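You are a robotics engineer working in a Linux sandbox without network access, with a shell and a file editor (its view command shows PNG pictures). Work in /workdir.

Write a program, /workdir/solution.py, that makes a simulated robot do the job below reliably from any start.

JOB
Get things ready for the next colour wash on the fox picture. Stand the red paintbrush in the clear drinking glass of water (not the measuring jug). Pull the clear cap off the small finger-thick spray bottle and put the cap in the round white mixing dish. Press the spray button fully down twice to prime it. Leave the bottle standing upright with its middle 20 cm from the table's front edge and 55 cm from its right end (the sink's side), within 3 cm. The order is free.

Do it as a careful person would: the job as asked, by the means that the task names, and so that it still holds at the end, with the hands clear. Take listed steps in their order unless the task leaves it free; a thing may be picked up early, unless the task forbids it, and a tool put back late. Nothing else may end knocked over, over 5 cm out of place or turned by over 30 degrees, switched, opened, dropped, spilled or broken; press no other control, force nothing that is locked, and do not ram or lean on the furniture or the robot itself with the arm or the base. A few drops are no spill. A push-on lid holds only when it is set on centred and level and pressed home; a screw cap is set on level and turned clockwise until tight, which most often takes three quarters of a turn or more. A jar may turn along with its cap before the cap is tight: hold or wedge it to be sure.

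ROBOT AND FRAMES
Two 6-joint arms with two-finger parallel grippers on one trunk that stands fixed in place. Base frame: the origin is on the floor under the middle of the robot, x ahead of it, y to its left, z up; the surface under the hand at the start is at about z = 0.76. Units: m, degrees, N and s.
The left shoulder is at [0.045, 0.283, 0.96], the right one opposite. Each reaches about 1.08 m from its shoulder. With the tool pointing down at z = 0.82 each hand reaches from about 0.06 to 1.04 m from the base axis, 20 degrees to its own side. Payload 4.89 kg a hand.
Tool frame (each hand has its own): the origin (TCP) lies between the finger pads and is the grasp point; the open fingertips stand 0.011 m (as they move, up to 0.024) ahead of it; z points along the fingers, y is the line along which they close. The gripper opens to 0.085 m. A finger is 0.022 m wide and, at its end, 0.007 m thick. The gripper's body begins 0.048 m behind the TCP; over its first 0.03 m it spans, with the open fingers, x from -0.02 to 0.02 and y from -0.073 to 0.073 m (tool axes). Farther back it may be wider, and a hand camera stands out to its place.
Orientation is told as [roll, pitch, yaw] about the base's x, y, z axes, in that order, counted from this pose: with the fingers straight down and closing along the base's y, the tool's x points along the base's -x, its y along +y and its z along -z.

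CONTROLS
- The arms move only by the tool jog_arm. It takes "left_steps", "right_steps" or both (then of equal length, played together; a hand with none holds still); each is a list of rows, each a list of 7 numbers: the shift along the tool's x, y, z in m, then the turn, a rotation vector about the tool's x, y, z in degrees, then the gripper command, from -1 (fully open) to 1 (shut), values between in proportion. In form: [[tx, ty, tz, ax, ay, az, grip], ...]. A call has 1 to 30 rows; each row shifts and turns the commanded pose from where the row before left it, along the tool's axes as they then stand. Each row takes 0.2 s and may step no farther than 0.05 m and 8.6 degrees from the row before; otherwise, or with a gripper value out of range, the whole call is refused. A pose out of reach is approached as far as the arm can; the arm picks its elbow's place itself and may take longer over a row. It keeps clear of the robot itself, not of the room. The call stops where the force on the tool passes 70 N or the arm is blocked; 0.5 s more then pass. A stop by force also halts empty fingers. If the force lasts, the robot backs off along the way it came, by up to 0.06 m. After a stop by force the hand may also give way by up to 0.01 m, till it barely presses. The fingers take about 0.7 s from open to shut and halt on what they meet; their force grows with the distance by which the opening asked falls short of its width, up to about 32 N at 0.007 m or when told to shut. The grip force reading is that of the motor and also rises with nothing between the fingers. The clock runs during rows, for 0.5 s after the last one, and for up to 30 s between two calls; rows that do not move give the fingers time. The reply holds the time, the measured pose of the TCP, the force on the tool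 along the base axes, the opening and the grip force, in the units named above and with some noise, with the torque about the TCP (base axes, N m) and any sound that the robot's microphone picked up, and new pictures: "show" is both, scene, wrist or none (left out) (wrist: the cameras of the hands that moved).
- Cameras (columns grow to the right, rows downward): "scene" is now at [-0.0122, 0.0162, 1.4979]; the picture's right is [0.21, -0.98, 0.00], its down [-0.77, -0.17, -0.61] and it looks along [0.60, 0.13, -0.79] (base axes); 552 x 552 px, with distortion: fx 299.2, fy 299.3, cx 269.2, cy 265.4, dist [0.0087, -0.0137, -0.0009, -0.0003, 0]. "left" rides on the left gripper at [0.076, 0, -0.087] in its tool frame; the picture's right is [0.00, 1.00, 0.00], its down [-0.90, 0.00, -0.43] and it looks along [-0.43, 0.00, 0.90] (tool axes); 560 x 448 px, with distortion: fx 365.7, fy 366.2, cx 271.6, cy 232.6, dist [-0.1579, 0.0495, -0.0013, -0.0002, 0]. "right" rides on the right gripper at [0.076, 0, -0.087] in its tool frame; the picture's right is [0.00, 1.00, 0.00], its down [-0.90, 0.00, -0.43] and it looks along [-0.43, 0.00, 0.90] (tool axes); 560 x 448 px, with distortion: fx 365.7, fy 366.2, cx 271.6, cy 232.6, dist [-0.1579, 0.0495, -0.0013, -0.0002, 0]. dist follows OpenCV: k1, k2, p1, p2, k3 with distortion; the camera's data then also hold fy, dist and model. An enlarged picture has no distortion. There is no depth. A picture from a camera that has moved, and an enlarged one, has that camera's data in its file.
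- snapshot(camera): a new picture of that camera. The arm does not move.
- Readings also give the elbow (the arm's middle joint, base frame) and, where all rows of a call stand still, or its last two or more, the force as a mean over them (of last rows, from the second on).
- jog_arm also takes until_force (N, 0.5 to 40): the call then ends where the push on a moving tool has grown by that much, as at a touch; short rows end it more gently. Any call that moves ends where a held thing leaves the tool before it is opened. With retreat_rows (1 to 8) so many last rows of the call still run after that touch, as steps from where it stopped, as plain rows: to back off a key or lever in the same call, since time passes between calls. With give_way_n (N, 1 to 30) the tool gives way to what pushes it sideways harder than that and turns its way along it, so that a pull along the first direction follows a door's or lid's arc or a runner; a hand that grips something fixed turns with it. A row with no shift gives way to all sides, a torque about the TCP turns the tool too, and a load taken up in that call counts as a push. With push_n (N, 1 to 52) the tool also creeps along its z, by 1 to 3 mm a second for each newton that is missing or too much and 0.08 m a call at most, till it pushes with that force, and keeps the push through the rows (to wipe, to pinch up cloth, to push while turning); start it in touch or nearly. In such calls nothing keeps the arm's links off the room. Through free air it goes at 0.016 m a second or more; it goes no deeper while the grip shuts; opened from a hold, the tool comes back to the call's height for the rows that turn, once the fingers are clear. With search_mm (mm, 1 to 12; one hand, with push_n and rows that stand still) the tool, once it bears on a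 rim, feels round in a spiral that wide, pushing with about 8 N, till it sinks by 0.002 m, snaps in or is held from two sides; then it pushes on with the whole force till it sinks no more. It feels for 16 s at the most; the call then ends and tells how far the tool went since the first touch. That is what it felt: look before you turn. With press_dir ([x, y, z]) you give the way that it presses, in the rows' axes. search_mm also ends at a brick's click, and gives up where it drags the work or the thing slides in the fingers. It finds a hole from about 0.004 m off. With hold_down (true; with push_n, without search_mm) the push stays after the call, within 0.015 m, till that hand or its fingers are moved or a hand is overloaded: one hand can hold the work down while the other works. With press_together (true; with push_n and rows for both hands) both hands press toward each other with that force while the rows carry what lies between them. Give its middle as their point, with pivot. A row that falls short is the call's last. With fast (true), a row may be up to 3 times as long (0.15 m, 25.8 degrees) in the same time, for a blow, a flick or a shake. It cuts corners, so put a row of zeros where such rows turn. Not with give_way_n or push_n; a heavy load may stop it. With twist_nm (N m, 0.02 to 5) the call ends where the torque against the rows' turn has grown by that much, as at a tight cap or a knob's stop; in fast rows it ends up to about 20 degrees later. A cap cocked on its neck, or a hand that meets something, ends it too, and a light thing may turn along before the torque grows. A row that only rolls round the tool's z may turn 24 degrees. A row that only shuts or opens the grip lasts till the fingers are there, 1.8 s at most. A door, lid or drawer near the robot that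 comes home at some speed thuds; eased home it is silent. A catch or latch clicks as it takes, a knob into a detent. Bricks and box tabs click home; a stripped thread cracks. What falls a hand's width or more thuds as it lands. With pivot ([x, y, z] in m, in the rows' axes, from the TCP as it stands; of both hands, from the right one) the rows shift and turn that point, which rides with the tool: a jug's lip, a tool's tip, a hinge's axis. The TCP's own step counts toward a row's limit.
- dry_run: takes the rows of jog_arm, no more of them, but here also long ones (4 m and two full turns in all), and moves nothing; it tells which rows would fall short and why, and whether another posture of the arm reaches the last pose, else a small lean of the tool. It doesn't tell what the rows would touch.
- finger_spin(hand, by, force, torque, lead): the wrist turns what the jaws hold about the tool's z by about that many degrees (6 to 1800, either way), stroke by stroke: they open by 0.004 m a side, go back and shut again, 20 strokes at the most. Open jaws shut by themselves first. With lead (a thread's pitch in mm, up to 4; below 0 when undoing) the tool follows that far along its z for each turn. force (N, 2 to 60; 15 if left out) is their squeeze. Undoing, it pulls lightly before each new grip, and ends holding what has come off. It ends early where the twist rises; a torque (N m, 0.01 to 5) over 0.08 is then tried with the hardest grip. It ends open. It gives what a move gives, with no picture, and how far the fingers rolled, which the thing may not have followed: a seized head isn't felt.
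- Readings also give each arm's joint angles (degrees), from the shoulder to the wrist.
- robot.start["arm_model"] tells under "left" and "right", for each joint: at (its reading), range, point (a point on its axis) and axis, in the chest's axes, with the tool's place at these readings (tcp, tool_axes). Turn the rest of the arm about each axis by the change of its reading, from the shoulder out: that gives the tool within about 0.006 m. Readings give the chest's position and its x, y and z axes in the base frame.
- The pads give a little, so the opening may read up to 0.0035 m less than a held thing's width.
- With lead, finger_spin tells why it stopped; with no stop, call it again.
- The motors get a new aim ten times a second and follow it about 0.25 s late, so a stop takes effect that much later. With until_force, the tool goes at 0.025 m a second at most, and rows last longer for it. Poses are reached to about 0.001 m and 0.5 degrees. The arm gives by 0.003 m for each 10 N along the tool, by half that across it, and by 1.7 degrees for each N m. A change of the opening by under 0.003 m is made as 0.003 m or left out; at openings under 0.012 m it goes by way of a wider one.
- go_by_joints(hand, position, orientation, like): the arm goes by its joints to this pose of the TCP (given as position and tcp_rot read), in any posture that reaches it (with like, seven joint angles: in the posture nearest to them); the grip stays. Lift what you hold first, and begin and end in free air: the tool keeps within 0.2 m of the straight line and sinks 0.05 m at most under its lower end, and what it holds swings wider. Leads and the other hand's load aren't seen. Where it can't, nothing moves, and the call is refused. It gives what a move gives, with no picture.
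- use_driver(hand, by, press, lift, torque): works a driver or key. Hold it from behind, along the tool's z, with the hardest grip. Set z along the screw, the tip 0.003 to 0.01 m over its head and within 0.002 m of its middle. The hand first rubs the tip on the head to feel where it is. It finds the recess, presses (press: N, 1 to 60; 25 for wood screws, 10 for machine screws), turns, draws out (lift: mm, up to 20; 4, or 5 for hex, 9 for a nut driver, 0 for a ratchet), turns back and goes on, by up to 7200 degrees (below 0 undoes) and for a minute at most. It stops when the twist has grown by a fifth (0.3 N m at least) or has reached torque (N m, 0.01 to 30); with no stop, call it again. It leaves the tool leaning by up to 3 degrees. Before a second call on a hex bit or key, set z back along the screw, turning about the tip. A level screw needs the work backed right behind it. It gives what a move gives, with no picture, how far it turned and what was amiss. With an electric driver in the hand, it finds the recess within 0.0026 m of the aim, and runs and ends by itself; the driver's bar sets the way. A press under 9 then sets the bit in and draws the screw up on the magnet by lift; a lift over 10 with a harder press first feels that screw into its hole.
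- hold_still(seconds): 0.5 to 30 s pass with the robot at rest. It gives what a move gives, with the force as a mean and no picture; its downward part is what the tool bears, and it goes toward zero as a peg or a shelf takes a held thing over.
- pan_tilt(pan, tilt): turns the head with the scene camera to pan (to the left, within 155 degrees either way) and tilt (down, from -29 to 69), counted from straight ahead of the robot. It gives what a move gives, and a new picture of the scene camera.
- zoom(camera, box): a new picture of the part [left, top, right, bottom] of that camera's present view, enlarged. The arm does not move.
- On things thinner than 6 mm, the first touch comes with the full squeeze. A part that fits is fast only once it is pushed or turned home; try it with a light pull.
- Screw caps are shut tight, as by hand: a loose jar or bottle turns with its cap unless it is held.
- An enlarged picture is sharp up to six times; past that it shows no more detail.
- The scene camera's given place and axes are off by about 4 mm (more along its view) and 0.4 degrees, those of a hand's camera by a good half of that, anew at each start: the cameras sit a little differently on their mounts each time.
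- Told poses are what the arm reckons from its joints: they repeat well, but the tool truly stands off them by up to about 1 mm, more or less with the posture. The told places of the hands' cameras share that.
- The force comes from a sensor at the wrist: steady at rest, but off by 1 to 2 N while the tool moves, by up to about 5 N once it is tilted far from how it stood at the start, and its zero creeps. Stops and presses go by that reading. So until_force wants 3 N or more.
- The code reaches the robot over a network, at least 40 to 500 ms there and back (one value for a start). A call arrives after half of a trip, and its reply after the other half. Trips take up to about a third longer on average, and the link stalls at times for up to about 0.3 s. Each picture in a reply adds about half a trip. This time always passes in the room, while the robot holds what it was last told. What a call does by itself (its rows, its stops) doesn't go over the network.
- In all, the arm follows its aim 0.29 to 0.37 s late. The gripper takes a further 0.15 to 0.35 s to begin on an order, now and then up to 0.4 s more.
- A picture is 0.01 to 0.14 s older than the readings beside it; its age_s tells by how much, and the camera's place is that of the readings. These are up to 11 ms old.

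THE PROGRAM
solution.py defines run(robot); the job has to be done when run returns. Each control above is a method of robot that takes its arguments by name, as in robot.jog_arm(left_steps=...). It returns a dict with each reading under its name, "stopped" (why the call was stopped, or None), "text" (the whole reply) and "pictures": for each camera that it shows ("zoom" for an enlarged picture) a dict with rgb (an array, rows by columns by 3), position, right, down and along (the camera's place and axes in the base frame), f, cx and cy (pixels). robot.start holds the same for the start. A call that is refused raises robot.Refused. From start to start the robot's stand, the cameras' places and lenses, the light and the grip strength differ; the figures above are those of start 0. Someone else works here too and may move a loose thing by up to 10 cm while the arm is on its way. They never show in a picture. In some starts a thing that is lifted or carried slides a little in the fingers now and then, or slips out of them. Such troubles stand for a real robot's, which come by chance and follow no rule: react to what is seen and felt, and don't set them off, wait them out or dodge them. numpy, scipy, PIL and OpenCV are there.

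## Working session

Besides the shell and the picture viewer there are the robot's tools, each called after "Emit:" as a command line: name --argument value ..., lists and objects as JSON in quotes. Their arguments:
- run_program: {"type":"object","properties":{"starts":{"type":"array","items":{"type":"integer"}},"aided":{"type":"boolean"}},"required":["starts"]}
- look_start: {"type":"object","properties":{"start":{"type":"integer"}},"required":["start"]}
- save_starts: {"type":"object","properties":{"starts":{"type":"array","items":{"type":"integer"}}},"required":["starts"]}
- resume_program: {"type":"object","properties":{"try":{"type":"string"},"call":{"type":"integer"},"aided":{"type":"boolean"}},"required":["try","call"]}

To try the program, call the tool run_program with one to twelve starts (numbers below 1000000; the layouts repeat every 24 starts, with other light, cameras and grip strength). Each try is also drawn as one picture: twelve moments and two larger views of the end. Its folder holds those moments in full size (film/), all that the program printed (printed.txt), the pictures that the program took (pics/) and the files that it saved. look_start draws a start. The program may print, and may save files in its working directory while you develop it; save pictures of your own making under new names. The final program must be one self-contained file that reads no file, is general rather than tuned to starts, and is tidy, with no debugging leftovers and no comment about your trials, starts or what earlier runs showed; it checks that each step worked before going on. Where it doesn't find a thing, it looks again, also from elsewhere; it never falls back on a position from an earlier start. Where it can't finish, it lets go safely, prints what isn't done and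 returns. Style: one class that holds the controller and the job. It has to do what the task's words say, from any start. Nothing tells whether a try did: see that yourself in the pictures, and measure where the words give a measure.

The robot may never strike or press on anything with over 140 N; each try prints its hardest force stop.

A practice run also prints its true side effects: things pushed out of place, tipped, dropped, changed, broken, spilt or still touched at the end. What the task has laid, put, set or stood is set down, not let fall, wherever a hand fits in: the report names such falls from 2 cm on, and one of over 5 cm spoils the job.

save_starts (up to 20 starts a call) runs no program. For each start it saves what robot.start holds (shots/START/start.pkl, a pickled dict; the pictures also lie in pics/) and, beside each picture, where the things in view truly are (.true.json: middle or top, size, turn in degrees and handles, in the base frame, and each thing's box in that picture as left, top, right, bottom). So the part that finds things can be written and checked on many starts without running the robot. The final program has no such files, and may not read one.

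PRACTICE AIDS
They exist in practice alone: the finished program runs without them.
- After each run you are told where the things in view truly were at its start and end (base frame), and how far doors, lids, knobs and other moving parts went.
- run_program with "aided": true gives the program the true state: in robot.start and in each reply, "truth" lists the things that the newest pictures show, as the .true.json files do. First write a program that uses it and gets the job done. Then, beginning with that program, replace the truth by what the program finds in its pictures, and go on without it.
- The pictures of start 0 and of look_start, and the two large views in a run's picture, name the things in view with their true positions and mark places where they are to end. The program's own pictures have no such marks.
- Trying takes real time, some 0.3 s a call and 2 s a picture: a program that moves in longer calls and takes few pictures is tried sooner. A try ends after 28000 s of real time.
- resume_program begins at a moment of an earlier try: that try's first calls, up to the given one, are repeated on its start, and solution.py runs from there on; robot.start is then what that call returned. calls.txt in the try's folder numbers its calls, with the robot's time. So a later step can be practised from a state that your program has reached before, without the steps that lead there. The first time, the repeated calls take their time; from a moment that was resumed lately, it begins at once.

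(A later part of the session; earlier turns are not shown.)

Emit:
run_program --starts '[40,41,42,43,44]' --aided true

```text
start 40: the program ran to its end; ended at 327 s after 194 calls; force stops 0; side effects: none; picture: runs/023_start40/film.png
truly, at the start (base frame, m): red paintbrush middle [0.563, 0.083, 0.764], turned -57.0 degrees; water glass middle [0.79, 0.011, 0.817], turned -90.0 degrees; small spray bottle middle [0.772, -0.082, 0.798], turned -90.0 degrees; spray button middle [0.772, -0.082, 0.841], slid to -0.0 (shut 0.0, open 0.005); table front top [0.345, 0.1, 0.76], turned -90.0 degrees; red paint pan middle [0.715, -0.268, 0.766], turned -10.0 degrees; mixing dish middle [0.75, -0.37, 0.769], turned -90.0 degrees; yellow paint pan middle [0.715, -0.23, 0.766], turned -50.0 degrees; green paint pan middle [0.755, -0.268, 0.766], turned 110.0 degrees; blank card middle [0.585, -0.2, 0.76], turned -93.0 degrees; paint tin middle [0.735, -0.23, 0.766], turned -90.0 degrees; blue paint pan middle [0.755, -0.23, 0.766], turned 70.0 degrees; orange paint pan middle [0.715, -0.192, 0.766], turned -90.0 degrees; spray bottle cap middle [0.772, -0.082, 0.837], turned -90.0 degrees; brown paint pan middle [0.755, -0.192, 0.766], turned 30.0 degrees; paper ball middle [0.53, -0.53, 0.775], turned -70.0 degrees
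truly, at the end (base frame, m): red paintbrush middle [0.798, -0.012, 0.856], turned 15.0 degrees; water glass middle [0.79, 0.011, 0.817], turned -90.0 degrees; small spray bottle middle [0.425, -0.052, 0.798], turned -90.0 degrees; spray button middle [0.425, -0.052, 0.841], slid to -0.0 (shut 0.0, open 0.005); table front top [0.345, 0.1, 0.76], turned -90.0 degrees; paper ball middle [0.53, -0.53, 0.775], turned -70.0 degrees; pencil middle [0.49, 0.43, 0.764], turned -87.0 degrees; pencil sketch card middle [0.59, 0.478, 0.76], turned -86.0 degrees; fan rotor middle [0.748, 0.605, 0.875], turned to 0.0 degrees (shut 0.0, open 360.0); sponge middle [0.7, -0.785, 0.926]; scarlet pen cap middle [0.646, 0.387, 0.764], turned -157.0 degrees; clear ruler middle [0.612, 0.305, 0.761], turned -60.0 degrees; dark red pen cap middle [0.635, 0.312, 0.764], turned -146.0 degrees; salmon pen cap middle [0.677, 0.343, 0.764], turned -145.0 degrees; scarlet felt pen middle [0.674, 0.322, 0.764], turned -157.0 degrees
truly, parts that move: spray button slides from 0 (shut) to 5 (open) mm: -0 at the start, -0 to 5 on the way, -0 at the end; fan rotor turns from 0 (shut) to 360 (open) degrees: 0 at the start, 0 to 0 on the way, 0 at the end
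FAULT moved spray bottle 0.077 288
Trouble: the spray bottle is no longer at its place.
FAULT moved mixing dish 0.034 56
FAULT moved water glass 0.035 157
FAULT moved red brush 0.047 190
Trouble: the red brush is no longer at its place.
The job is done.

start 41: the program ran to its end; ended at 329 s after 205 calls; force stops 0; side effects: none; picture: runs/023_start41/film.png
truly, at the start (base frame, m): red paintbrush middle [0.563, 0.033, 0.764], turned -57.0 degrees; water glass middle [0.79, -0.039, 0.817], turned -90.0 degrees; small spray bottle middle [0.772, -0.132, 0.798], turned -90.0 degrees; spray button middle [0.772, -0.132, 0.841], slid to -0.0 (shut 0.0, open 0.005); table front top [0.345, 0.05, 0.76], turned -90.0 degrees; clear ruler middle [0.612, 0.255, 0.761], turned -60.0 degrees; dark red pen cap middle [0.635, 0.262, 0.764], turned -146.0 degrees; dark red felt pen middle [0.674, 0.204, 0.764], turned -146.0 degrees; scarlet felt pen middle [0.673, 0.272, 0.764], turned -157.0 degrees; salmon pen cap middle [0.677, 0.293, 0.764], turned -145.0 degrees; red paint pan middle [0.715, -0.318, 0.766], turned -10.0 degrees; scarlet pen cap middle [0.646, 0.337, 0.764], turned -157.0 degrees; pencil middle [0.49, 0.38, 0.764], turned -87.0 degrees; yellow paint pan middle [0.715, -0.28, 0.766], turned -50.0 degrees; green paint pan middle [0.755, -0.318, 0.766], turned 110.0 degrees; salmon felt pen middle [0.716, 0.235, 0.764], turned -145.0 degrees
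truly, at the end (base frame, m): red paintbrush middle [0.799, -0.062, 0.856], turned 16.0 degrees; water glass middle [0.79, -0.039, 0.817], turned -90.0 degrees; small spray bottle middle [0.423, -0.102, 0.798], turned -90.0 degrees; spray button middle [0.423, -0.102, 0.841], slid to -0.0 (shut 0.0, open 0.005); table front top [0.345, 0.05, 0.76], turned -90.0 degrees; paper ball middle [0.53, -0.58, 0.775], turned -70.0 degrees; fan rotor middle [0.748, 0.555, 0.875], turned to 0.0 degrees (shut 0.0, open 360.0); pencil middle [0.49, 0.38, 0.764], turned -87.0 degrees; pencil sketch card middle [0.59, 0.428, 0.76], turned -86.0 degrees; scarlet pen cap middle [0.646, 0.337, 0.764], turned -157.0 degrees; sponge middle [0.7, -0.835, 0.926]
truly, parts that move: spray button slides from 0 (shut) to 5 (open) mm: -0 at the start, -0 to 5 on the way, -0 at the end; fan rotor turns from 0 (shut) to 360 (open) degrees: 0 at the start, 0 to 0 on the way, 0 at the end; fan switch slides from 0 (shut) to 12 (open) mm: 0 at the start, 0 to 0 on the way, 0 at the end
FAULT moved spray bottle 0.053 177
Trouble: the spray bottle is no longer at its place.
FAULT moved mixing dish 0.034 101
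FAULT moved water glass 0.09 33
FAULT moved red brush 0.087 295
Trouble: the red brush is no longer at its place.
The job is done.

start 42: the program ran to its end; ended at 371 s after 198 calls; force stops 0; side effects: none; picture: runs/023_start42/film.png
truly, at the start (base frame, m): red paintbrush middle [0.563, 0.084, 0.764], turned -57.0 degrees; water glass middle [0.79, 0.011, 0.817], turned -90.0 degrees; small spray bottle middle [0.772, -0.082, 0.798], turned -90.0 degrees; spray button middle [0.772, -0.082, 0.841], slid to -0.0 (shut 0.0, open 0.005); table front top [0.345, 0.1, 0.76], turned -90.0 degrees; blank card middle [0.585, -0.2, 0.76], turned -93.0 degrees; clear ruler middle [0.612, 0.305, 0.761], turned -60.0 degrees; dark red felt pen middle [0.673, 0.254, 0.764], turned -146.0 degrees; dark red pen cap middle [0.635, 0.312, 0.764], turned -146.0 degrees; painted fox card middle [0.68, 0.12, 0.76], turned -92.0 degrees
truly, at the end (base frame, m): red paintbrush middle [0.796, -0.013, 0.857], turned 29.0 degrees; water glass middle [0.79, 0.011, 0.817], turned -90.0 degrees; small spray bottle middle [0.417, -0.053, 0.798], turned -90.0 degrees; spray button middle [0.417, -0.053, 0.841], slid to -0.0 (shut 0.0, open 0.005); table front top [0.345, 0.1, 0.76], turned -90.0 degrees; paper ball middle [0.53, -0.53, 0.775], turned -70.0 degrees; pencil middle [0.49, 0.43, 0.764], turned -87.0 degrees; fan rotor middle [0.748, 0.605, 0.875], turned to 0.0 degrees (shut 0.0, open 360.0); pencil sketch card middle [0.59, 0.478, 0.76], turned -86.0 degrees; sponge middle [0.7, -0.785, 0.926]; scarlet pen cap middle [0.646, 0.387, 0.764], turned -157.0 degrees; clear ruler middle [0.612, 0.305, 0.761], turned -60.0 degrees; dark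 red pen cap middle [0.635, 0.312, 0.764], turned -146.0 degrees; salmon pen cap middle [0.677, 0.343, 0.764], turned -145.0 degrees; scarlet felt pen middle [0.673, 0.323, 0.764], turned -157.0 degrees
truly, parts that move: spray button slides from 0 (shut) to 5 (open) mm: -0 at the start, -0 to 5 on the way, -0 at the end; fan rotor turns from 0 (shut) to 360 (open) degrees: 0 at the start, 0 to 0 on the way, 0 at the end
FAULT moved spray bottle 0.073 187
Trouble: the spray bottle is no longer at its place.
FAULT moved mixing dish 0.096 248
FAULT moved water glass 0.028 347
FAULT moved red brush 0.068 123
Trouble: the red brush is no longer at its place.
The job is done.

start 43: the program ran to its end; ended at 330 s after 197 calls; force stops 0; side effects: none; picture: runs/023_start43/film.png
truly, at the start (base frame, m): red paintbrush middle [0.563, 0.033, 0.764], turned -57.0 degrees; water glass middle [0.79, -0.039, 0.817], turned -90.0 degrees; small spray bottle middle [0.772, -0.132, 0.798], turned -90.0 degrees; spray button middle [0.772, -0.132, 0.841], slid to -0.0 (shut 0.0, open 0.005); table front top [0.345, 0.05, 0.76], turned -90.0 degrees; red paint pan middle [0.715, -0.318, 0.766], turned -10.0 degrees; blank card middle [0.585, -0.25, 0.76], turned -93.0 degrees; yellow paint pan middle [0.715, -0.28, 0.766], turned -50.0 degrees; mixing dish middle [0.75, -0.42, 0.769], turned -90.0 degrees; green paint pan middle [0.755, -0.318, 0.766], turned 110.0 degrees; paint tin middle [0.735, -0.28, 0.766], turned -90.0 degrees; orange paint pan middle [0.715, -0.242, 0.766], turned -90.0 degrees; blue paint pan middle [0.755, -0.28, 0.766], turned 70.0 degrees; paper ball middle [0.53, -0.58, 0.775], turned -70.0 degrees; brown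 paint pan middle [0.755, -0.242, 0.766], turned 30.0 degrees; spray bottle cap middle [0.772, -0.132, 0.837], turned -90.0 degrees
truly, at the end (base frame, m): red paintbrush middle [0.799, -0.062, 0.856], turned 14.0 degrees; water glass middle [0.79, -0.039, 0.817], turned -90.0 degrees; small spray bottle middle [0.418, -0.102, 0.798], turned -90.0 degrees; spray button middle [0.418, -0.102, 0.841], slid to -0.0 (shut 0.0, open 0.005); table front top [0.345, 0.05, 0.76], turned -90.0 degrees; fan rotor middle [0.748, 0.555, 0.875], turned to 0.0 degrees (shut 0.0, open 360.0); paper ball middle [0.53, -0.58, 0.775], turned -70.0 degrees; pencil middle [0.49, 0.38, 0.764], turned -87.0 degrees; pencil sketch card middle [0.59, 0.428, 0.76], turned -86.0 degrees; scarlet pen cap middle [0.646, 0.337, 0.764], turned -157.0 degrees; sponge middle [0.7, -0.835, 0.926]; dark red pen cap middle [0.635, 0.262, 0.764], turned -146.0 degrees; clear ruler middle [0.612, 0.255, 0.761], turned -60.0 degrees
truly, parts that move: spray button slides from 0 (shut) to 5 (open) mm: -0 at the start, -0 to 5 on the way, -0 at the end; fan rotor turns from 0 (shut) to 360 (open) degrees: 0 at the start, 0 to 0 on the way, 0 at the end; fan switch slides from 0 (shut) to 12 (open) mm: 0 at the start, 0 to 0 on the way, 0 at the end
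FAULT moved spray bottle 0.026 150
Trouble: the spray bottle is no longer at its place.
FAULT moved mixing dish 0.032 159
FAULT moved water glass 0.077 281
FAULT moved red brush 0.05 238
Trouble: the red brush is no longer at its place.
The job is done.

start 44: the program ran to its end; ended at 334 s after 200 calls; force stops 0; side effects: none; picture: runs/023_start44/film.png
truly, at the start (base frame, m): red paintbrush middle [0.563, 0.084, 0.764], turned -57.0 degrees; water glass middle [0.79, 0.011, 0.817], turned -90.0 degrees; small spray bottle middle [0.772, -0.082, 0.798], turned -90.0 degrees; spray button middle [0.772, -0.082, 0.841], slid to -0.0 (shut 0.0, open 0.005); table front top [0.345, 0.1, 0.76], turned -90.0 degrees; blank card middle [0.585, -0.2, 0.76], turned -93.0 degrees; clear ruler middle [0.612, 0.305, 0.761], turned -60.0 degrees; dark red felt pen middle [0.673, 0.254, 0.764], turned -146.0 degrees; dark red pen cap middle [0.635, 0.312, 0.764], turned -146.0 degrees; red paint pan middle [0.715, -0.268, 0.766], turned -10.0 degrees; yellow paint pan middle [0.715, -0.23, 0.766], turned -50.0 degrees; painted fox card middle [0.68, 0.12, 0.76], turned -92.0 degrees; orange paint pan middle [0.715, -0.192, 0.766], turned -90.0 degrees
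truly, at the end (base frame, m): red paintbrush middle [0.798, -0.013, 0.857], turned 14.0 degrees; water glass middle [0.79, 0.011, 0.817], turned -90.0 degrees; small spray bottle middle [0.416, -0.051, 0.798], turned -90.0 degrees; spray button middle [0.416, -0.051, 0.841], slid to -0.0 (shut 0.0, open 0.005); table front top [0.345, 0.1, 0.76], turned -90.0 degrees; paper ball middle [0.53, -0.53, 0.775], turned -70.0 degrees; pencil middle [0.49, 0.43, 0.764], turned -87.0 degrees; pencil sketch card middle [0.59, 0.478, 0.76], turned -86.0 degrees; fan rotor middle [0.748, 0.605, 0.875], turned to 0.0 degrees (shut 0.0, open 360.0); sponge middle [0.7, -0.785, 0.926]; scarlet pen cap middle [0.646, 0.387, 0.764], turned -157.0 degrees; clear ruler middle [0.612, 0.305, 0.761], turned -60.0 degrees; dark red pen cap middle [0.635, 0.312, 0.764], turned -146.0 degrees; salmon pen cap middle [0.677, 0.343, 0.764], turned -145.0 degrees; scarlet felt pen middle [0.673, 0.323, 0.764], turned -157.0 degrees
truly, parts that move: spray button slides from 0 (shut) to 5 (open) mm: -0 at the start, -0 to 5 on the way, -0 at the end; fan rotor turns from 0 (shut) to 360 (open) degrees: 0 at the start, 0 to 0 on the way, 0 at the end
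FAULT moved spray bottle 0.064 213
Trouble: the spray bottle is no longer at its place.
FAULT moved mixing dish 0.087 77
FAULT moved water glass 0.088 131
FAULT moved red brush 0.028 81
Trouble: the red brush is no longer at its place.
The job is done.
```

```bash
cd /workdir && wc -l dev/main.py && sed -n 1,360p dev/main.py
```

```text
1041 dev/main.py
"""Get the table ready for the next colour wash.

The right hand stands the spray bottle at its place, pulls off the cap and primes the pump while
the left hand holds the bottle. The left hand then stands the red brush in the water glass.
Things are found by matching their outlines in the pictures; lengths are in metres, angles in
degrees, and a thing's place is the point of the table top under its middle.
"""
from types import SimpleNamespace

import cv2
import numpy as np
from scipy.spatial.transform import Rotation

AHEAD, LEFT, UP = np.eye(3)
TABLE = 0.76
FROM_FRONT, FROM_RIGHT = 0.20, 0.55
TRIES = 8

# The robot. A hand's attitude is (pitch, yaw).
SHOULDERS = {"left": np.array([0.045, 0.283, 0.96]), "right": np.array([0.045, -0.283, 0.96])}
PARKED = {"left": (0.5, 0.45, 1.15), "right": (0.45, -0.55, 1.15)}
UPRIGHT = (0, 90)
WRIST_REACH, WRIST_TO_TCP, FINGERTIP, OPEN = 0.875, 0.3, 0.024, 0.085
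HOVER, CLOSE_VIEW, WIDE_VIEW = 0.14, 0.24, 0.36  # heights of the TCP over the table
NEAREST_VIEW = 0.41  # the least x over which a hand looks down
GENTLE = 0.017  # the opening that holds the bottle or its cap without crushing it

# The things. An outline is made of rings (radius, height, half arc, contrast) and of a pair of
# straight sides (radius, from, to). Contrast is 1 for brighter inside, -1 for darker, 0 for either.
# A match above `sure` counts as the thing.
BOTTLE = SimpleNamespace(
    name="spray bottle", hand="right", sure=0.47, length=0.0865, radius=0.0098,
    rings=[(0.0058, 0.0865, 180, 0), (0.0098, 0.065, 100, 0), (0.0098, 0.051, 80, 0),
           (0.0095, 0.001, 80, 0)],
    sides=[(0.0098, 0.003, 0.065)])
LYING_BOTTLE = SimpleNamespace(
    length=BOTTLE.length, radius=BOTTLE.radius,
    rings=[(0.0095, 0.0895, 70, 0), (0.0098, 0.065, 70, -1), (0.0098, 0.051, 70, 1),
           (0.0095, 0, 70, 0)],
    sides=[(0.0098, 0.002, 0.022), (0.0098, 0.024, 0.065)])
CAP = SimpleNamespace(
    name="cap", sure=0.12, length=0.025, radius=0.0095, seat=0.065,
    rings=[(0.0092, 0, 180, 0), (0.0092, 0.025, 180, 0)], sides=[(0.0093, 0.001, 0.024)])
GLASS = SimpleNamespace(
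    name="water glass", hand="left", sure=0.5, length=0.114, radius=0.04, floor=0.012,
    rings=[(0.0395, 0.114, 180, -1), (0.036, 0.114, 180, 1), (0.0377, 0.114, 180, 0)], sides=[])
DISH = SimpleNamespace(
    name="mixing dish", hand="right", sure=0.85, length=0.016, radius=0.06, floor=0.005,
    rings=[(0.06, 0.016, 180, 1)], sides=[])
BRUSH = SimpleNamespace(
    name="red brush", hand="left", sure=0.85, length=0.184, radius=0.004, handle=0.137)


# ---------------------------------------------------------------------------------- geometry

def norm(vectors):
    return np.linalg.norm(vectors, axis=-1)


def unit(vectors):
    return vectors / (norm(vectors)[..., None] + 1e-12)


def wrap(angle):
    return (angle + 180) % 360 - 180


def heading(angle):
    return np.array([np.cos(np.radians(angle)), np.sin(np.radians(angle)), 0])


def level_axes(arc, step):
    return [heading(angle) for angle in range(0, arc, step)]


def azimuth(vector):
    return np.degrees(np.arctan2(vector[1], vector[0]))


def at_height(point, height):
    return np.array([point[0], point[1], TABLE + height])


def tool_axes(pitch, yaw, roll=0):
    """The tool's x, y and z axes as columns."""
    return Rotation.from_euler("xyz", [roll, pitch, yaw], degrees=True).as_matrix() * [-1, 1, -1]


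def patch(centre, span, step, u=AHEAD, v=LEFT):
    """A square grid of points round a centre; its columns run along u and its rows along v."""
    offsets = np.arange(-span, span + step / 2, step)
    return centre + offsets[None, :, None] * u + offsets[:, None, None] * v


def within_reach(hand, point):
    """The point, drawn towards the shoulder as far as a hand that points down needs it."""
    offset = point - SHOULDERS[hand]
    limit = np.sqrt(WRIST_REACH ** 2 - (offset[2] + WRIST_TO_TCP) ** 2)
    offset[:2] *= min(1, limit / norm(offset[:2]))
    return SHOULDERS[hand] + offset


# ---------------------------------------------------------------------------------- pictures

def blur(image, sigma):
    if np.iscomplexobj(image):
        return blur(image.real, sigma) + 1j * blur(image.imag, sigma)
    return cv2.GaussianBlur(np.asarray(image, np.float32), (0, 0), sigma)


def make_view(picture, opening=None):
    """A picture freed of distortion; with a hand's opening, its fingers are masked out."""
    rgb, f, cx, cy = picture["rgb"], picture["f"], picture["cx"], picture["cy"]
    usable = np.ones(rgb.shape[:2], np.uint8)
    margin = 30 if "dist" in picture else 0
    pinhole = np.array([[f, 0, cx + margin], [0, f, cy + margin], [0, 0, 1]])
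    if margin:
        lens = np.array([[f, 0, cx], [0, picture.get("fy", f), cy], [0, 0, 1]])
        size = (rgb.shape[1] + 2 * margin, rgb.shape[0] + 2 * margin)
        maps = cv2.initUndistortRectifyMap(lens, np.array(picture["dist"], float), None, pinhole,
                                           size, cv2.CV_32FC1)
        rgb = cv2.remap(rgb, *maps, cv2.INTER_CUBIC, borderMode=cv2.BORDER_REPLICATE)
        usable = cv2.remap(usable, *maps, cv2.INTER_NEAREST)
    usable = np.pad(usable[1:-1, 1:-1], 1) > 0
    if opening is not None:
        row, column = np.indices(usable.shape) - margin
        usable &= ((row - cy) / f < 0.09) | (abs(column - cx) / f < opening / 0.28)
    axes = np.array([picture["right"], picture["down"], picture["along"]], float)
    view = SimpleNamespace(rgb=rgb.astype(np.float32), usable=usable, f=f, axes=axes,
                           eye=np.array(picture["position"], float), matrix=pinhole @ axes)
    return with_tone(view, np.log(view.rgb.mean(2) + 15))


def with_tone(view, tone):
    """Give the view its log brightness and, as complex numbers, the directions of its edges."""
    scale = max(0.8, 0.0005 * view.f / (view.eye[2] - TABLE))
    smooth = blur(tone, scale)
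    slope = cv2.Sobel(smooth, -1, 1, 0) + 1j * cv2.Sobel(smooth, -1, 0, 1)
    slope *= view.usable * scale / 8
    power, faint = abs(slope) ** 2, 0.008 ** 2
    view.tone = tone
    view.signed_edges = slope / np.sqrt(power + faint)
    view.edges = blur(slope ** 2, scale) / (blur(power, scale) + faint)
    return view


def project(view, points):
    """Columns and rows of the points; what is out of view lands on the unusable border."""
    rays = (points - view.eye) @ view.matrix.T
    depth = np.maximum(rays[..., 2], 1e-3)
    rows, columns = view.usable.shape
    return (np.clip(rays[..., 0] / depth, 0, columns - 1).astype(np.float32),
            np.clip(rays[..., 1] / depth, 0, rows - 1).astype(np.float32))


def pixel(view, points):
    column, row = project(view, points)
    return (row + 0.5).astype(int), (column + 0.5).astype(int)


def sees(view, points):
    return view.usable[pixel(view, points)]


def sample(view, image, grid):
    return cv2.remap(image, *project(view, grid), cv2.INTER_LINEAR)


def difference(before, after):
    """A view of what has changed between two views from the same station."""
    slide = np.eye(3) + np.outer(after.eye - before.eye, UP) / (TABLE - after.eye[2])
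    warp = before.matrix @ slide @ np.linalg.inv(after.matrix)
    warp = (warp / warp[2, 2]).astype(np.float32)
    usable = (before.usable & after.usable).astype(np.uint8)
    try:
        warp = cv2.findTransformECC(after.tone, before.tone, warp.copy(), cv2.MOTION_HOMOGRAPHY,
                                    (cv2.TERM_CRITERIA_COUNT, 15, 0), usable, 3)[1]
    except cv2.error:
        pass  # the cameras' told places still align the two roughly
    earlier = cv2.warpPerspective(
        before.tone, warp, usable.shape[::-1], flags=cv2.INTER_CUBIC | cv2.WARP_INVERSE_MAP,
        borderMode=cv2.BORDER_REPLICATE)
    change = SimpleNamespace(**vars(after))
    change.usable = cv2.erode(usable, np.ones((9, 9))) > 0
    exposure = [np.percentile(tone[change.usable], np.linspace(0.5, 99.5, 34))
                for tone in (earlier, after.tone)]
    tone = after.tone - earlier - np.interp(earlier, exposure[0], exposure[1] - exposure[0])
    return with_tone(change, (tone * change.usable).astype(np.float32))


# ---------------------------------------------------------------------------------- the table

def flatness(views, grid):
    """Near 1 where two views agree on the table's plane, near 0 elsewhere; and where both see."""
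    grains = []
    for view in views:
        tone = sample(view, blur(view.tone, 0.8), grid)
        grain = blur(tone, 0.8) - blur(tone, 2.5)
        grains.append(grain / np.sqrt(blur(grain ** 2, 2) + 1e-5))
    a, b = grains
    agreement = blur(a * b, 2.5) / np.sqrt(blur(a * a, 2.5) * blur(b * b, 2.5) + 1e-3)
    return agreement, sees(views[0], grid) & sees(views[1], grid)


def colour_edge(views, start, along, across):
    """Strength and offset of the clearest straight change of colour close to a line."""
    offsets = np.arange(-0.02, 0.02, 0.001)
    grid = start + np.linspace(0.02, 0.38, 180)[:, None, None] * along + offsets[:, None] * across
    steps = 0
    for view in views:
        colour = np.log(sample(view, view.rgb, grid) + 15)
        colour -= 0.8 * colour.mean(2, keepdims=True)
        profile = (colour * sees(view, grid).all(1)[:, None, None]).mean(0)
        steps = steps + norm(profile[3:] - profile[:-3])
    return steps.max(), (offsets[steps.argmax()] + 0.0015) * across


def table_corner(views, centre):
    """The table's front right corner and the heading of its right end, or None."""
    fits = []
    for turn in range(-10, 11, 2):
        grid = patch(centre, 0.32, 0.002, heading(turn), heading(turn + 90))
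        flat, seen = flatness(views, grid)
        gain = ((flat - 0.5) * seen)[::-1, ::-1].cumsum(0).cumsum(1)[::-1, ::-1]
        i, j = np.unravel_index(gain.argmax(), gain.shape)
        top, beside, before = (flat[part][seen[part]]
                               for part in (np.s_[i:, j:], np.s_[:i, j:], np.s_[i:, :j]))
        if (min(top.size, beside.size, before.size) > 500 and top.mean() > 0.7
                and max(beside.mean(), before.mean()) < 0.35):
            fits.append((gain[i, j], grid[i, j], turn))
    if not fits:
        return None
    _, corner, rough = max(fits, key=lambda fit: fit[0])
    fits = []
    for turn in rough + np.arange(-3, 3.1, 0.2):
        end, end_offset = colour_edge(views, corner, heading(turn), heading(turn + 90))
        front, front_offset = colour_edge(views, corner, heading(turn + 90), heading(turn))
        fits.append((end + front, corner + end_offset + front_offset, turn))
    return max(fits, key=lambda fit: fit[0])[1:]


# ---------------------------------------------------------------------------------- round things

def sighting(score, place, axis):
    return SimpleNamespace(score=score, place=place, axis=axis, standing=axis[2] > 0.5)


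def outline_match(views, thing, places, axes, count):
    """For each part of the outline and each pose, how well `count` points of it lie on edges."""
    axes = np.broadcast_to(axes, places.shape)[:, None]
    lying = 1 - axes[..., 2:]
    feet = places[:, None] + lying * (thing.radius * UP - thing.length / 2 * axes)
    total = seen = 0
    for view in views:
        side = unit(np.cross(axes, view.eye - feet))
        front = np.cross(side, axes)
        parts = []
        for radius, height, arc, contrast in thing.rings:
            angle = np.radians(arc * (2 * np.arange(count) + 1 - count) / count)[:, None]
            cos, sin = np.cos(angle), np.sin(angle)
            parts.append((feet + height * axes + radius * (cos * front + sin * side),
                          cos * side - sin * front, contrast))
        for radius, low, high in thing.sides:
            line = feet + np.linspace(low, high, count)[:, None] * axes
            parts += [(line + radius * side, axes, 0), (line - radius * side, axes, 0)]
        votes, shares = [], []
        for points, tangents, contrast in parts:
            normal = np.cross(points - view.eye, tangents) @ (view.axes[0] - 1j * view.axes[1])
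            normal /= abs(normal) + 1e-12
            at = pixel(view, points)
            if contrast:
                vote = -contrast * view.signed_edges[at] * normal
            else:
                vote = view.edges[at] * normal ** 2
            votes.append((vote.real * view.usable[at]).mean(1))
            shares.append(view.usable[at].mean(1))
        total, seen = total + np.array(votes), seen + np.array(shares)
    return total / np.maximum(seen, 0.8 * min(len(views), 2))


def find_round(views, thing, places, axes=(UP,), count=1):
    """The best sightings of a round thing at any of these places, with any of these axes."""
    def score(places, axes):
        parts = outline_match(views, thing, places, axes, 20)
        return np.exp(np.log(np.maximum(parts, 0.05)).mean(0))

    places, axes = places.reshape(-1, 3), np.array(axes)
    places = places[np.any([sees(view, places + thing.length / 2 * UP) for view in views], 0)]
    if not len(places):
        return []
    few = 24 // (len(thing.rings) + 2 * len(thing.sides))
    rough = np.concatenate([outline_match(views, thing, chunk, axis, few).mean(0) for axis in axes
                            for chunk in np.array_split(places, 1 + len(places) // 3000)])
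    best = np.argsort(-rough)[:3000]
    places, axes = places[best % len(places)], axes[best // len(places)]
    scores, found = score(places, axes), []
    while len(found) < count + 3 and scores.max() > 0:
        k = scores.argmax()
        near = patch(places[k], 0.002, 0.0005).reshape(-1, 3)
        fine = score(near, axes[k])
        found.append(sighting(fine.max(), near[fine.argmax()], axes[k]))
        scores[norm(places - places[k]) < 0.02] = 0
    return sorted(found, key=lambda seen: -seen.score)[:count]


def shaded(changes, centre, span):
    """Patches of places where something of the cap's size has come or gone, the clearest first."""
    grid = patch(centre, span, 0.0015)
    seen = [sees(view, grid) * 1.0 for view in changes]
    shade = sum(sample(view, blur(abs(blur(view.tone * view.usable, 5)), 4), grid) * weight
                for view, weight in zip(changes, seen)) / np.maximum(sum(seen), 1.5)
    floor, patches = max(0.03, 0.4 * shade.max()), []
    while shade.max() > floor and len(patches) < 3:
        distance = norm(grid - grid.reshape(-1, 3)[shade.argmax()])
        patches.append(grid[distance < 0.025])
        shade[distance < 0.05] = 0
    return patches


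def open_end_down(bare, view, middle):
    """Whether the table's grain shows better through the held cap's lower end than its upper."""
    centre = view.eye + (middle - view.eye) * (TABLE - view.eye[2]) / (middle[2] - view.eye[2])
    grid = patch(centre, 0.04, 0.0004)
    behind, through = (sample(v, blur(v.rgb.mean(2), 1), grid) for v in (bare, view))
    behind, through = (blur(image, 1) - blur(image, 5) for image in (behind, through))
    rays, ends = grid - view.eye, []
    for end in (middle - CAP.length / 2 * UP, middle + CAP.length / 2 * UP):
        crossings = view.eye + rays * (end[2] - view.eye[2]) / rays[..., 2:]
        ends.append(norm(crossings - end) < 0.0055)
    both = ends[0] | ends[1]
    shifted = (np.roll(behind, (i, j), (0, 1)) for i in range(-4, 5) for j in range(-4, 5))
    behind = max(shifted, key=lambda image: (image * through)[both].sum() / norm(image[both]))
    lower, upper = ((behind * through)[end].sum() / (behind ** 2)[end].sum() for end in ends)
    return lower > upper


# ---------------------------------------------------------------------------------- the brush

def redness(view):
    rgb = view.rgb * np.median(view.rgb) / np.median(view.rgb[view.usable], 0)
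    return np.clip((rgb[..., 0] - rgb[..., 1:].max(2)) / (rgb[..., 0] + 10) / 0.6, 0, 1)


def find_handle(view, centre, span, u=AHEAD, v=LEFT, fingers=None):
    """Sightings (none or one) of the tapered red handle in a plane: its middle and its way to
    the bristles. The part round `fingers` is taken to be hidden."""
    red = redness(view)
    along, across = np.meshgrid(np.arange(-0.0125, 0.15, 0.005), np.arange(-4, 5) * 0.002,
                                indexing="ij")
    radius = np.interp(along, [0, 0.8 * BRUSH.handle, BRUSH.handle], [0.002, 0.0045, 0.003])
    inside = (along > 0) & (along < BRUSH.handle)
    model = np.clip((radius - abs(across)) / 0.002 + 0.5, 0, 1) * inside
    core, thin, thick = inside[:, 0], np.s_[:, 3:9], np.s_[:, 21:27]

    def best(middles, angle):
        cos, sin = heading(angle)[:2]
        axis, normal = cos * u + sin * v, cos * v - sin * u
        points = (middles[:, None, None] + (along - BRUSH.handle / 2)[..., None] * axis
                  + across[..., None] * normal)
        at = pixel(view, points)
```

```bash
cd /workdir && sed -n 360,720p dev/main.py
```

```text
        at = pixel(view, points)
        seen = view.usable[at] & (fingers is None or norm(points - fingers) > 0.022)
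        found, wanted = red[at] * seen, model * seen
        likeness = (found * wanted).sum((1, 2)) / np.sqrt(
            (found ** 2).sum((1, 2)) * (wanted ** 2).sum((1, 2)) + 1e-6)
        length = np.maximum(seen[:, core, 4].sum(1), core.sum() * (0.9 if fingers is None else 0.6))
        unbroken = (found[:, core, 3:6].max(2) > 0.5).sum(1) / length
        taper = found[thick].sum((1, 2)) / (found[thin].sum((1, 2)) + 1)
        scores = likeness * unbroken * np.minimum(1, taper / 1.25)
        return scores.max(), middles[scores.argmax()], angle, axis

    middles = patch(centre, span, 0.003, u, v).reshape(-1, 3)
    middles = middles[(red * view.usable)[pixel(view, middles)] > 0.7]
    if not len(middles):
        return []
    _, middle, angle, _ = max((best(middles, a) for a in range(0, 360, 3)), key=lambda fit: fit[0])
    middles = patch(middle, 0.006, 0.001, u, v).reshape(-1, 3)
    score, middle, _, axis = max((best(middles, angle + a) for a in np.arange(-3, 3.1, 0.5)),
                                 key=lambda fit: fit[0])
    return [sighting(score, middle, axis)]


def handle_on_rim(views, glass):
    """Whether all views show the red handle leaning out over the glass's rim."""
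    lines = np.array([
        glass + GLASS.length * UP + (GLASS.radius - 0.007) * heading(turn)
        + np.linspace(-0.02, 0.04, 20)[:, None] * unit(UP + lean * heading(turn + skew))
        for turn in range(0, 360, 4) for lean in (0.3, 0.4, 0.5, 0.6, 0.7)
        for skew in (-30, -15, 0, 15, 30)])
    shares = []
    for view in views:
        at = pixel(view, lines)
        red = cv2.dilate(redness(view), np.ones((7, 7)))[at] > 0.6
        shares.append((red & view.usable[at]).sum(1) / np.maximum(view.usable[at].sum(1), 10))
    return np.min(shares, 0).max() > 0.8


def search(views, thing, centre, span, count=1):
    """The best sightings of the bottle, glass, dish or brush round a point of the table."""
    if thing is BRUSH:
        found = [seen for view in views
                 for seen in find_handle(view, at_height(centre, BRUSH.radius), span)]
        return sorted(found, key=lambda seen: -seen.score)[:count]
    return find_round(views, thing, patch(at_height(centre, 0), span, 0.0015), count=count)


# ---------------------------------------------------------------------------------- the robot

class WashSetup:
    """The controller and the job.

    A step that goes wrong raises RuntimeError and is tried anew. LookupError means that a whole
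    search has come to nothing, and ends the part of the job that needed it.
    """

    def __init__(self, robot):
        self.robot = robot
        self.readings = dict(robot.start)
        self.aim = {hand: self.measured(hand) for hand in PARKED}
        self.opening = {hand: OPEN for hand in PARKED}
        self.held = {hand: None for hand in PARKED}  # the thing that the hand carries
        self.rest = {}  # by hand: a pose at which that thing rests on the table
        self.places = {}  # by name: where a thing was last
        self.scene, self.tiles = None, []
        self.goal = self.turning_place = None
        self.dish_views, self.path_views, self.table_views = [], [], []  # before the cap is off
        self.cap_on, self.cap_set_down, self.pulls, self.presses = True, False, 0, 0
        self.bottle = self.glass = None

    # ------------------------------------------------------------------------------ moving

    def call(self, control, **arguments):
        reply = getattr(self.robot, control)(**arguments)
        self.readings.update(reply)
        return reply

    def measured(self, hand):
        """The TCP's position and its (pitch, yaw, roll)."""
        return (np.array(self.readings[hand + "_position"], float),
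                np.roll(np.array(self.readings[hand + "_tcp_rot"], float), -1))

    def position(self, hand):
        return self.aim[hand][0]

    def width(self, hand):
        return self.readings[hand + "_width"]

    def grips(self, hand):
        return self.width(hand) > self.opening[hand] + 0.001

    def holds(self, hand, thing):
        """Whether the fingers grip something that is no wider than the thing."""
        widest = thing.length if thing is CAP else 2 * thing.radius
        return self.grips(hand) and self.width(hand) < widest + 0.003

    def grip_command(self, hand):
        return 1 - 2 * self.opening[hand] / OPEN

    def jog(self, hand, target, attitude=None, step=0.04, pressing=False, **options):
        """Go straight to a pose as far as that works. Returns the last reply."""
        start, was = self.aim[hand]
        target = np.array(target, float)
        angles = np.array([*(was[:2] if attitude is None else attitude), 0.0])
        count = 1 + int(max(norm(target - start) / step, norm(angles - was) / 7.5))
        frames = [tool_axes(*between) for between in np.linspace(was, angles, count + 1)]
        rows = [np.r_[a.T @ (target - start) / count,
                      Rotation.from_matrix(a.T @ b).as_rotvec(degrees=True),
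                      self.grip_command(hand)].tolist() for a, b in zip(frames, frames[1:])]
        for first in range(0, count, 30):
            reply = self.call("jog_arm", **{hand + "_steps": rows[first:first + 30]}, **options)
            position, reached = self.measured(hand)
            reached = (was + angles) / 2 + wrap(reached - (was + angles) / 2)
            planned = start + (target - start) * min(1, (first + 30) / count)
            astray = norm(position - planned) > 0.003 and not pressing
            if reply["stopped"] or astray:
                break
        askew = norm(wrap(reached - angles)) > 3 and not pressing
        self.aim[hand] = (position, reached) if reply["stopped"] or astray or askew else (
            target, angles)
        thing = self.held[hand]
        if thing and not self.holds(hand, thing):
            self.held[hand] = None
            self.places[thing.name] = at_height(position, 0)
            raise RuntimeError(f"the {thing.name} slipped out of the fingers")
        return reply

    def move(self, hand, target, attitude=None, step=0.04):
        """Go through free air to a pose."""
        for _ in range(2):
            reply = self.jog(hand, target, attitude, step)
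            if norm(self.position(hand) - target) < 0.003:
                return
            if reply["stopped"]:
                break
        raise RuntimeError(f"the {hand} hand did not arrive: {reply['stopped'] or 'out of reach'}")

    def feel(self, hand, target, force=3):
        """Go slowly towards a point until something is touched. Returns whether it was."""
        return bool(self.jog(hand, target, step=0.005, until_force=force)["stopped"])

    def travel(self, hand, target, attitude):
        """Go to a pose over the things on the table, rising first if the hand is low."""
        here = self.position(hand)
        height = min(target[2] - TABLE, CLOSE_VIEW)
        if here[2] < TABLE + height - 0.01:
            self.move(hand, within_reach(hand, at_height(here, height)))
        self.move(hand, np.array(target, float), attitude)

    def reachable_yaw(self, hand, place, yaw):
        """The yaw, or the nearest one to it, that the wrist's last joint allows over a place."""
        middle = azimuth(place - SHOULDERS[hand]) + (-10 if hand == "left" else 10)
        return middle + np.clip(wrap(yaw - middle), -168, 168)

    def park(self, hand):
        if norm(self.position(hand) - PARKED[hand]) > 0.01 and not self.grips(hand):
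            self.travel(hand, PARKED[hand], UPRIGHT)

    # ------------------------------------------------------------------------------ handling

    def jaws(self, hand, opening):
        if opening != self.opening[hand]:
            self.opening[hand] = opening
            self.call("jog_arm", **{hand + "_steps": [[0] * 6 + [self.grip_command(hand)]]})

    def grasp(self, hand, thing):
        """Close the fingers. Returns whether they hold the thing."""
        self.jaws(hand, 0 if thing is BRUSH else GENTLE)
        if self.holds(hand, thing):
            self.held[hand], self.rest[hand] = thing, self.aim[hand]
        return self.held[hand] is thing

    def pick(self, hand, thing, place, yaw):
        """Take a low thing from above, with the fingertips just over what it lies on."""
        self.jaws(hand, 2 * thing.radius + 0.022)
        self.travel(hand, at_height(place, HOVER / 2), (0, self.reachable_yaw(hand, place, yaw)))
        self.feel(hand, at_height(place, 0.015), force=4)
        self.move(hand, self.position(hand) + (0.001 if thing is BRUSH else 0.004) * UP)
        return self.grasp(hand, thing)

    def lower(self, hand, target):
        """Lower what the hand holds until it bears on something at about the target."""
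        for _ in range(3):
            touched = self.feel(hand, target - 0.02 * UP)
            if self.position(hand)[2] < target[2] + 0.008:
                break
        if not touched or self.position(hand)[2] > target[2] + 0.025:
            raise RuntimeError(f"the {self.held[hand].name} found no firm place to rest")

    def carry(self, hand, target, attitude, lift=0.03):
        """Carry what the hand holds low over the table and lower it at the target."""
        here = self.position(hand)
        height = max(here[2], max(target[2], self.rest[hand][0][2]) + lift) - TABLE
        self.move(hand, at_height(here, height), step=0.01)
        self.move(hand, at_height(target, height), attitude, step=0.02)
        self.lower(hand, target)

    def release(self, hand, retreat=0.08):
        """Let go and draw the fingers back along their length."""
        self.held[hand] = None
        self.jaws(hand, min(OPEN, max(self.opening[hand], self.width(hand) + 0.022)))
        position, angles = self.aim[hand]
        if position[2] < TABLE + CLOSE_VIEW - 0.02:
            self.jog(hand, position - retreat * tool_axes(*angles)[:, 2], step=0.02)

    def clear_hands(self):
        """Put back whatever is still held, let go and park both hands."""
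        for hand in ("right", "left"):
            for action in (self.put_back, self.release, self.park):
                try:
                    action(hand)
                except (RuntimeError, self.robot.Refused) as trouble:
                    print(f"While clearing the {hand} hand: {trouble}")

    def put_back(self, hand):
        thing = self.held[hand]
        if thing:
            position, angles = self.rest[hand]
            self.places[thing.name] = at_height(position, 0)
            upended = thing is BRUSH and self.aim[hand][1][0] > 20
            self.carry(hand, position, angles[:2], 0.25 if upended else 0.03)

    # ------------------------------------------------------------------------------ looking

    def look(self, hand, position, attitude=UPRIGHT):
        """The hand camera's view from a pose."""
        self.travel(hand, position, attitude)
        view = make_view(self.call("snapshot", camera=hand)["pictures"][hand], self.width(hand))
        view.again = lambda: self.look(hand, position, attitude)
        return view

    def look_down(self, hand, place, height, offsets=(0,)):
        """Views of a place from above, with the other hand out of the way."""
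        self.park("left" if hand == "right" else "right")
        if not self.grips(hand):
            self.travel(hand, np.maximum(self.position(hand), [-1, -1, TABLE + HOVER]), None)
            self.jaws(hand, OPEN)
        over = np.maximum(place + [0.01, 0.02, 0], [NEAREST_VIEW, -1, 0])
        station = within_reach(hand, at_height(over, height))
        return [self.look(hand, station + offset * AHEAD) for offset in offsets]

    def close_views(self, hand, place):
        return self.look_down(hand, place, CLOSE_VIEW, (-0.12, 0))

    def enlarge(self, camera, column, row, half):
        box = [int(edge) for edge in (column - half, row - half, column + half, row + half)]
        return make_view(self.call("zoom", camera=camera, box=box)["pictures"]["zoom"])

    def scene_view(self, point):
        """The scene camera's enlarged view of half a metre round a point."""
        if self.scene is None:
            self.scene = self.call("pan_tilt", pan=0, tilt=50)["pictures"]["scene"]
        scene, half = self.scene, 0.23 * self.scene["f"]
        ray = np.array([scene["right"], scene["down"], scene["along"]]) @ (
            point - np.array(scene["position"]))
        middle = scene["f"] * ray[:2] / ray[2] + [scene["cx"], scene["cy"]]
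        view = self.enlarge("scene", *np.clip(middle, half, len(scene["rgb"]) - half), half)
        view.again = lambda: self.scene_view(point)
        return view

    def scan(self):
        """Take enlarged scene views of the part of the table that the hands reach."""
        self.park("left")
        self.park("right")
        centres = [at_height((x, y), 0) for x in (0.72, 0.45) for y in (-0.42, -0.1, 0.22)]
        self.tiles = [(centre, self.scene_view(centre + 0.05 * UP)) for centre in centres]

    def guesses(self, thing):
        """Places where the thing may be, from ever wider looks."""
        def best(tiles, count):
            found = [seen for centre, view in tiles
                     for seen in search([view], thing, centre, 0.21, count)]
            found.sort(key=lambda seen: -seen.score)
            return [seen.place for seen in found[:count] if seen.score > 0.7 * thing.sure]

        def overview(place):
            return [(place, self.look_down(thing.hand, place, WIDE_VIEW)[0])]

        if thing.name in self.places:
            yield self.places[thing.name]
            yield from best(overview(self.places[thing.name]), 2)
            if thing is BOTTLE:  # only close views show it if it has fallen and rolled away
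                yield from (self.places[thing.name] + 0.14 * way for way in level_axes(360, 90))
        else:
            yield from best(self.tiles, 1)
        self.scan()
        yield from best(self.tiles, 3)
        for y in np.array([-0.15, 0, 0.15, 0.3, 0.45]) * (0.8 if thing.hand == "left" else -1.2):
            for x in (0.72, 0.45):
                yield from best(overview(at_height((x, y), 0)), 1)

    def locate(self, thing):
        """A sighting of the thing that two close views confirm; they are kept with it."""
        for guess in self.guesses(thing):
            for _ in range(2):
                views = self.close_views(thing.hand, guess)
                found = search(views, thing, guess, 0.12)
                if thing is BOTTLE and not (found and found[0].score > thing.sure):
                    found += find_round(views, LYING_BOTTLE, patch(guess, 0.11, 0.002),
                                        level_axes(360, 5))
                seen = max(found, key=lambda seen: seen.score, default=sighting(0, guess, UP))
                if norm(seen.place - guess) < 0.04 or seen.score < 0.6 * thing.sure:
                    break
                guess = seen.place
            if seen.score > thing.sure:
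                seen.views, self.places[thing.name] = views, seen.place
                return seen
        raise LookupError(f"the {thing.name} is nowhere to be seen")

    def confirm(self, view, thing, place, span, share=0.8):
        """A sighting of the thing from a last look; an error if it has left its place."""
        found = search([view], thing, place, span)
        if not found or found[0].score < share * thing.sure:
            raise RuntimeError(f"the {thing.name} is no longer at its place")
        return found[0]

    def find_goal(self):
        """Work out the bottle's place from the table's front right corner."""
        self.park("left")
        for x, y, pitch in ((0.42, -0.58, 15), (0.36, -0.55, 30), (0.4, -0.4, 15)):
            views = [self.look("right", (x + shift, y + shift, 1.1), (pitch, 90))
                     for shift in (0, 0.06)]
            found = table_corner(views, at_height((x, y - 0.007 * (pitch - 15)), 0))
            if found:
                corner, turn = found
                self.goal = corner + FROM_FRONT * heading(turn) + FROM_RIGHT * heading(turn + 90)
                return
        raise LookupError("the table's corner is nowhere to be seen")

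    # ------------------------------------------------------------------------------ fallen things

    def free_spot(self, fallen):
        """A bare place near the robot with room to turn the cap over, and a peek at it."""
        for offset in ((-0.02, -0.25, 0), (-0.03, -0.34, 0), (0, -0.16, 0), (-0.02, 0.16, 0)):
            spot = self.goal + offset
            if norm(spot - fallen) > 0.08:
                views = self.close_views("right", spot)
                flat, seen = flatness(views, patch(spot, 0.06, 0.002))
                if seen.mean() > 0.9 and np.percentile(flat[seen], 5) > 0.3:
                    self.path_views += views
                    self.jaws("right", 2 * CAP.radius)
                    return spot, self.peek(spot)
        raise RuntimeError("there is no free place on the table")

    def gripped_by_ends(self):
        return self.width("right") > CAP.length - 0.0015

    def fetch(self, thing, seen, spot):
        """Bring a fallen thing to the spot, its foot to the left if it lies."""
        along = 90 if seen.standing else azimuth(-seen.axis)
        self.travel("right", at_height(seen.place, HOVER), UPRIGHT)
        for yaw in [(along + turn) % 180 for turn in (0, 90, 45, 135)] if thing is CAP else [along]:
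            picked = self.pick("right", thing, seen.place, yaw)
            if picked:
                self.carry("right", np.array([*spot[:2], self.position("right")[2]]),
                           (0, 0) if self.gripped_by_ends() else UPRIGHT)
            self.release("right", 0.04)
            if picked:
                return True
        return False

    def quarter_turn(self, thing, spot, standing):
```

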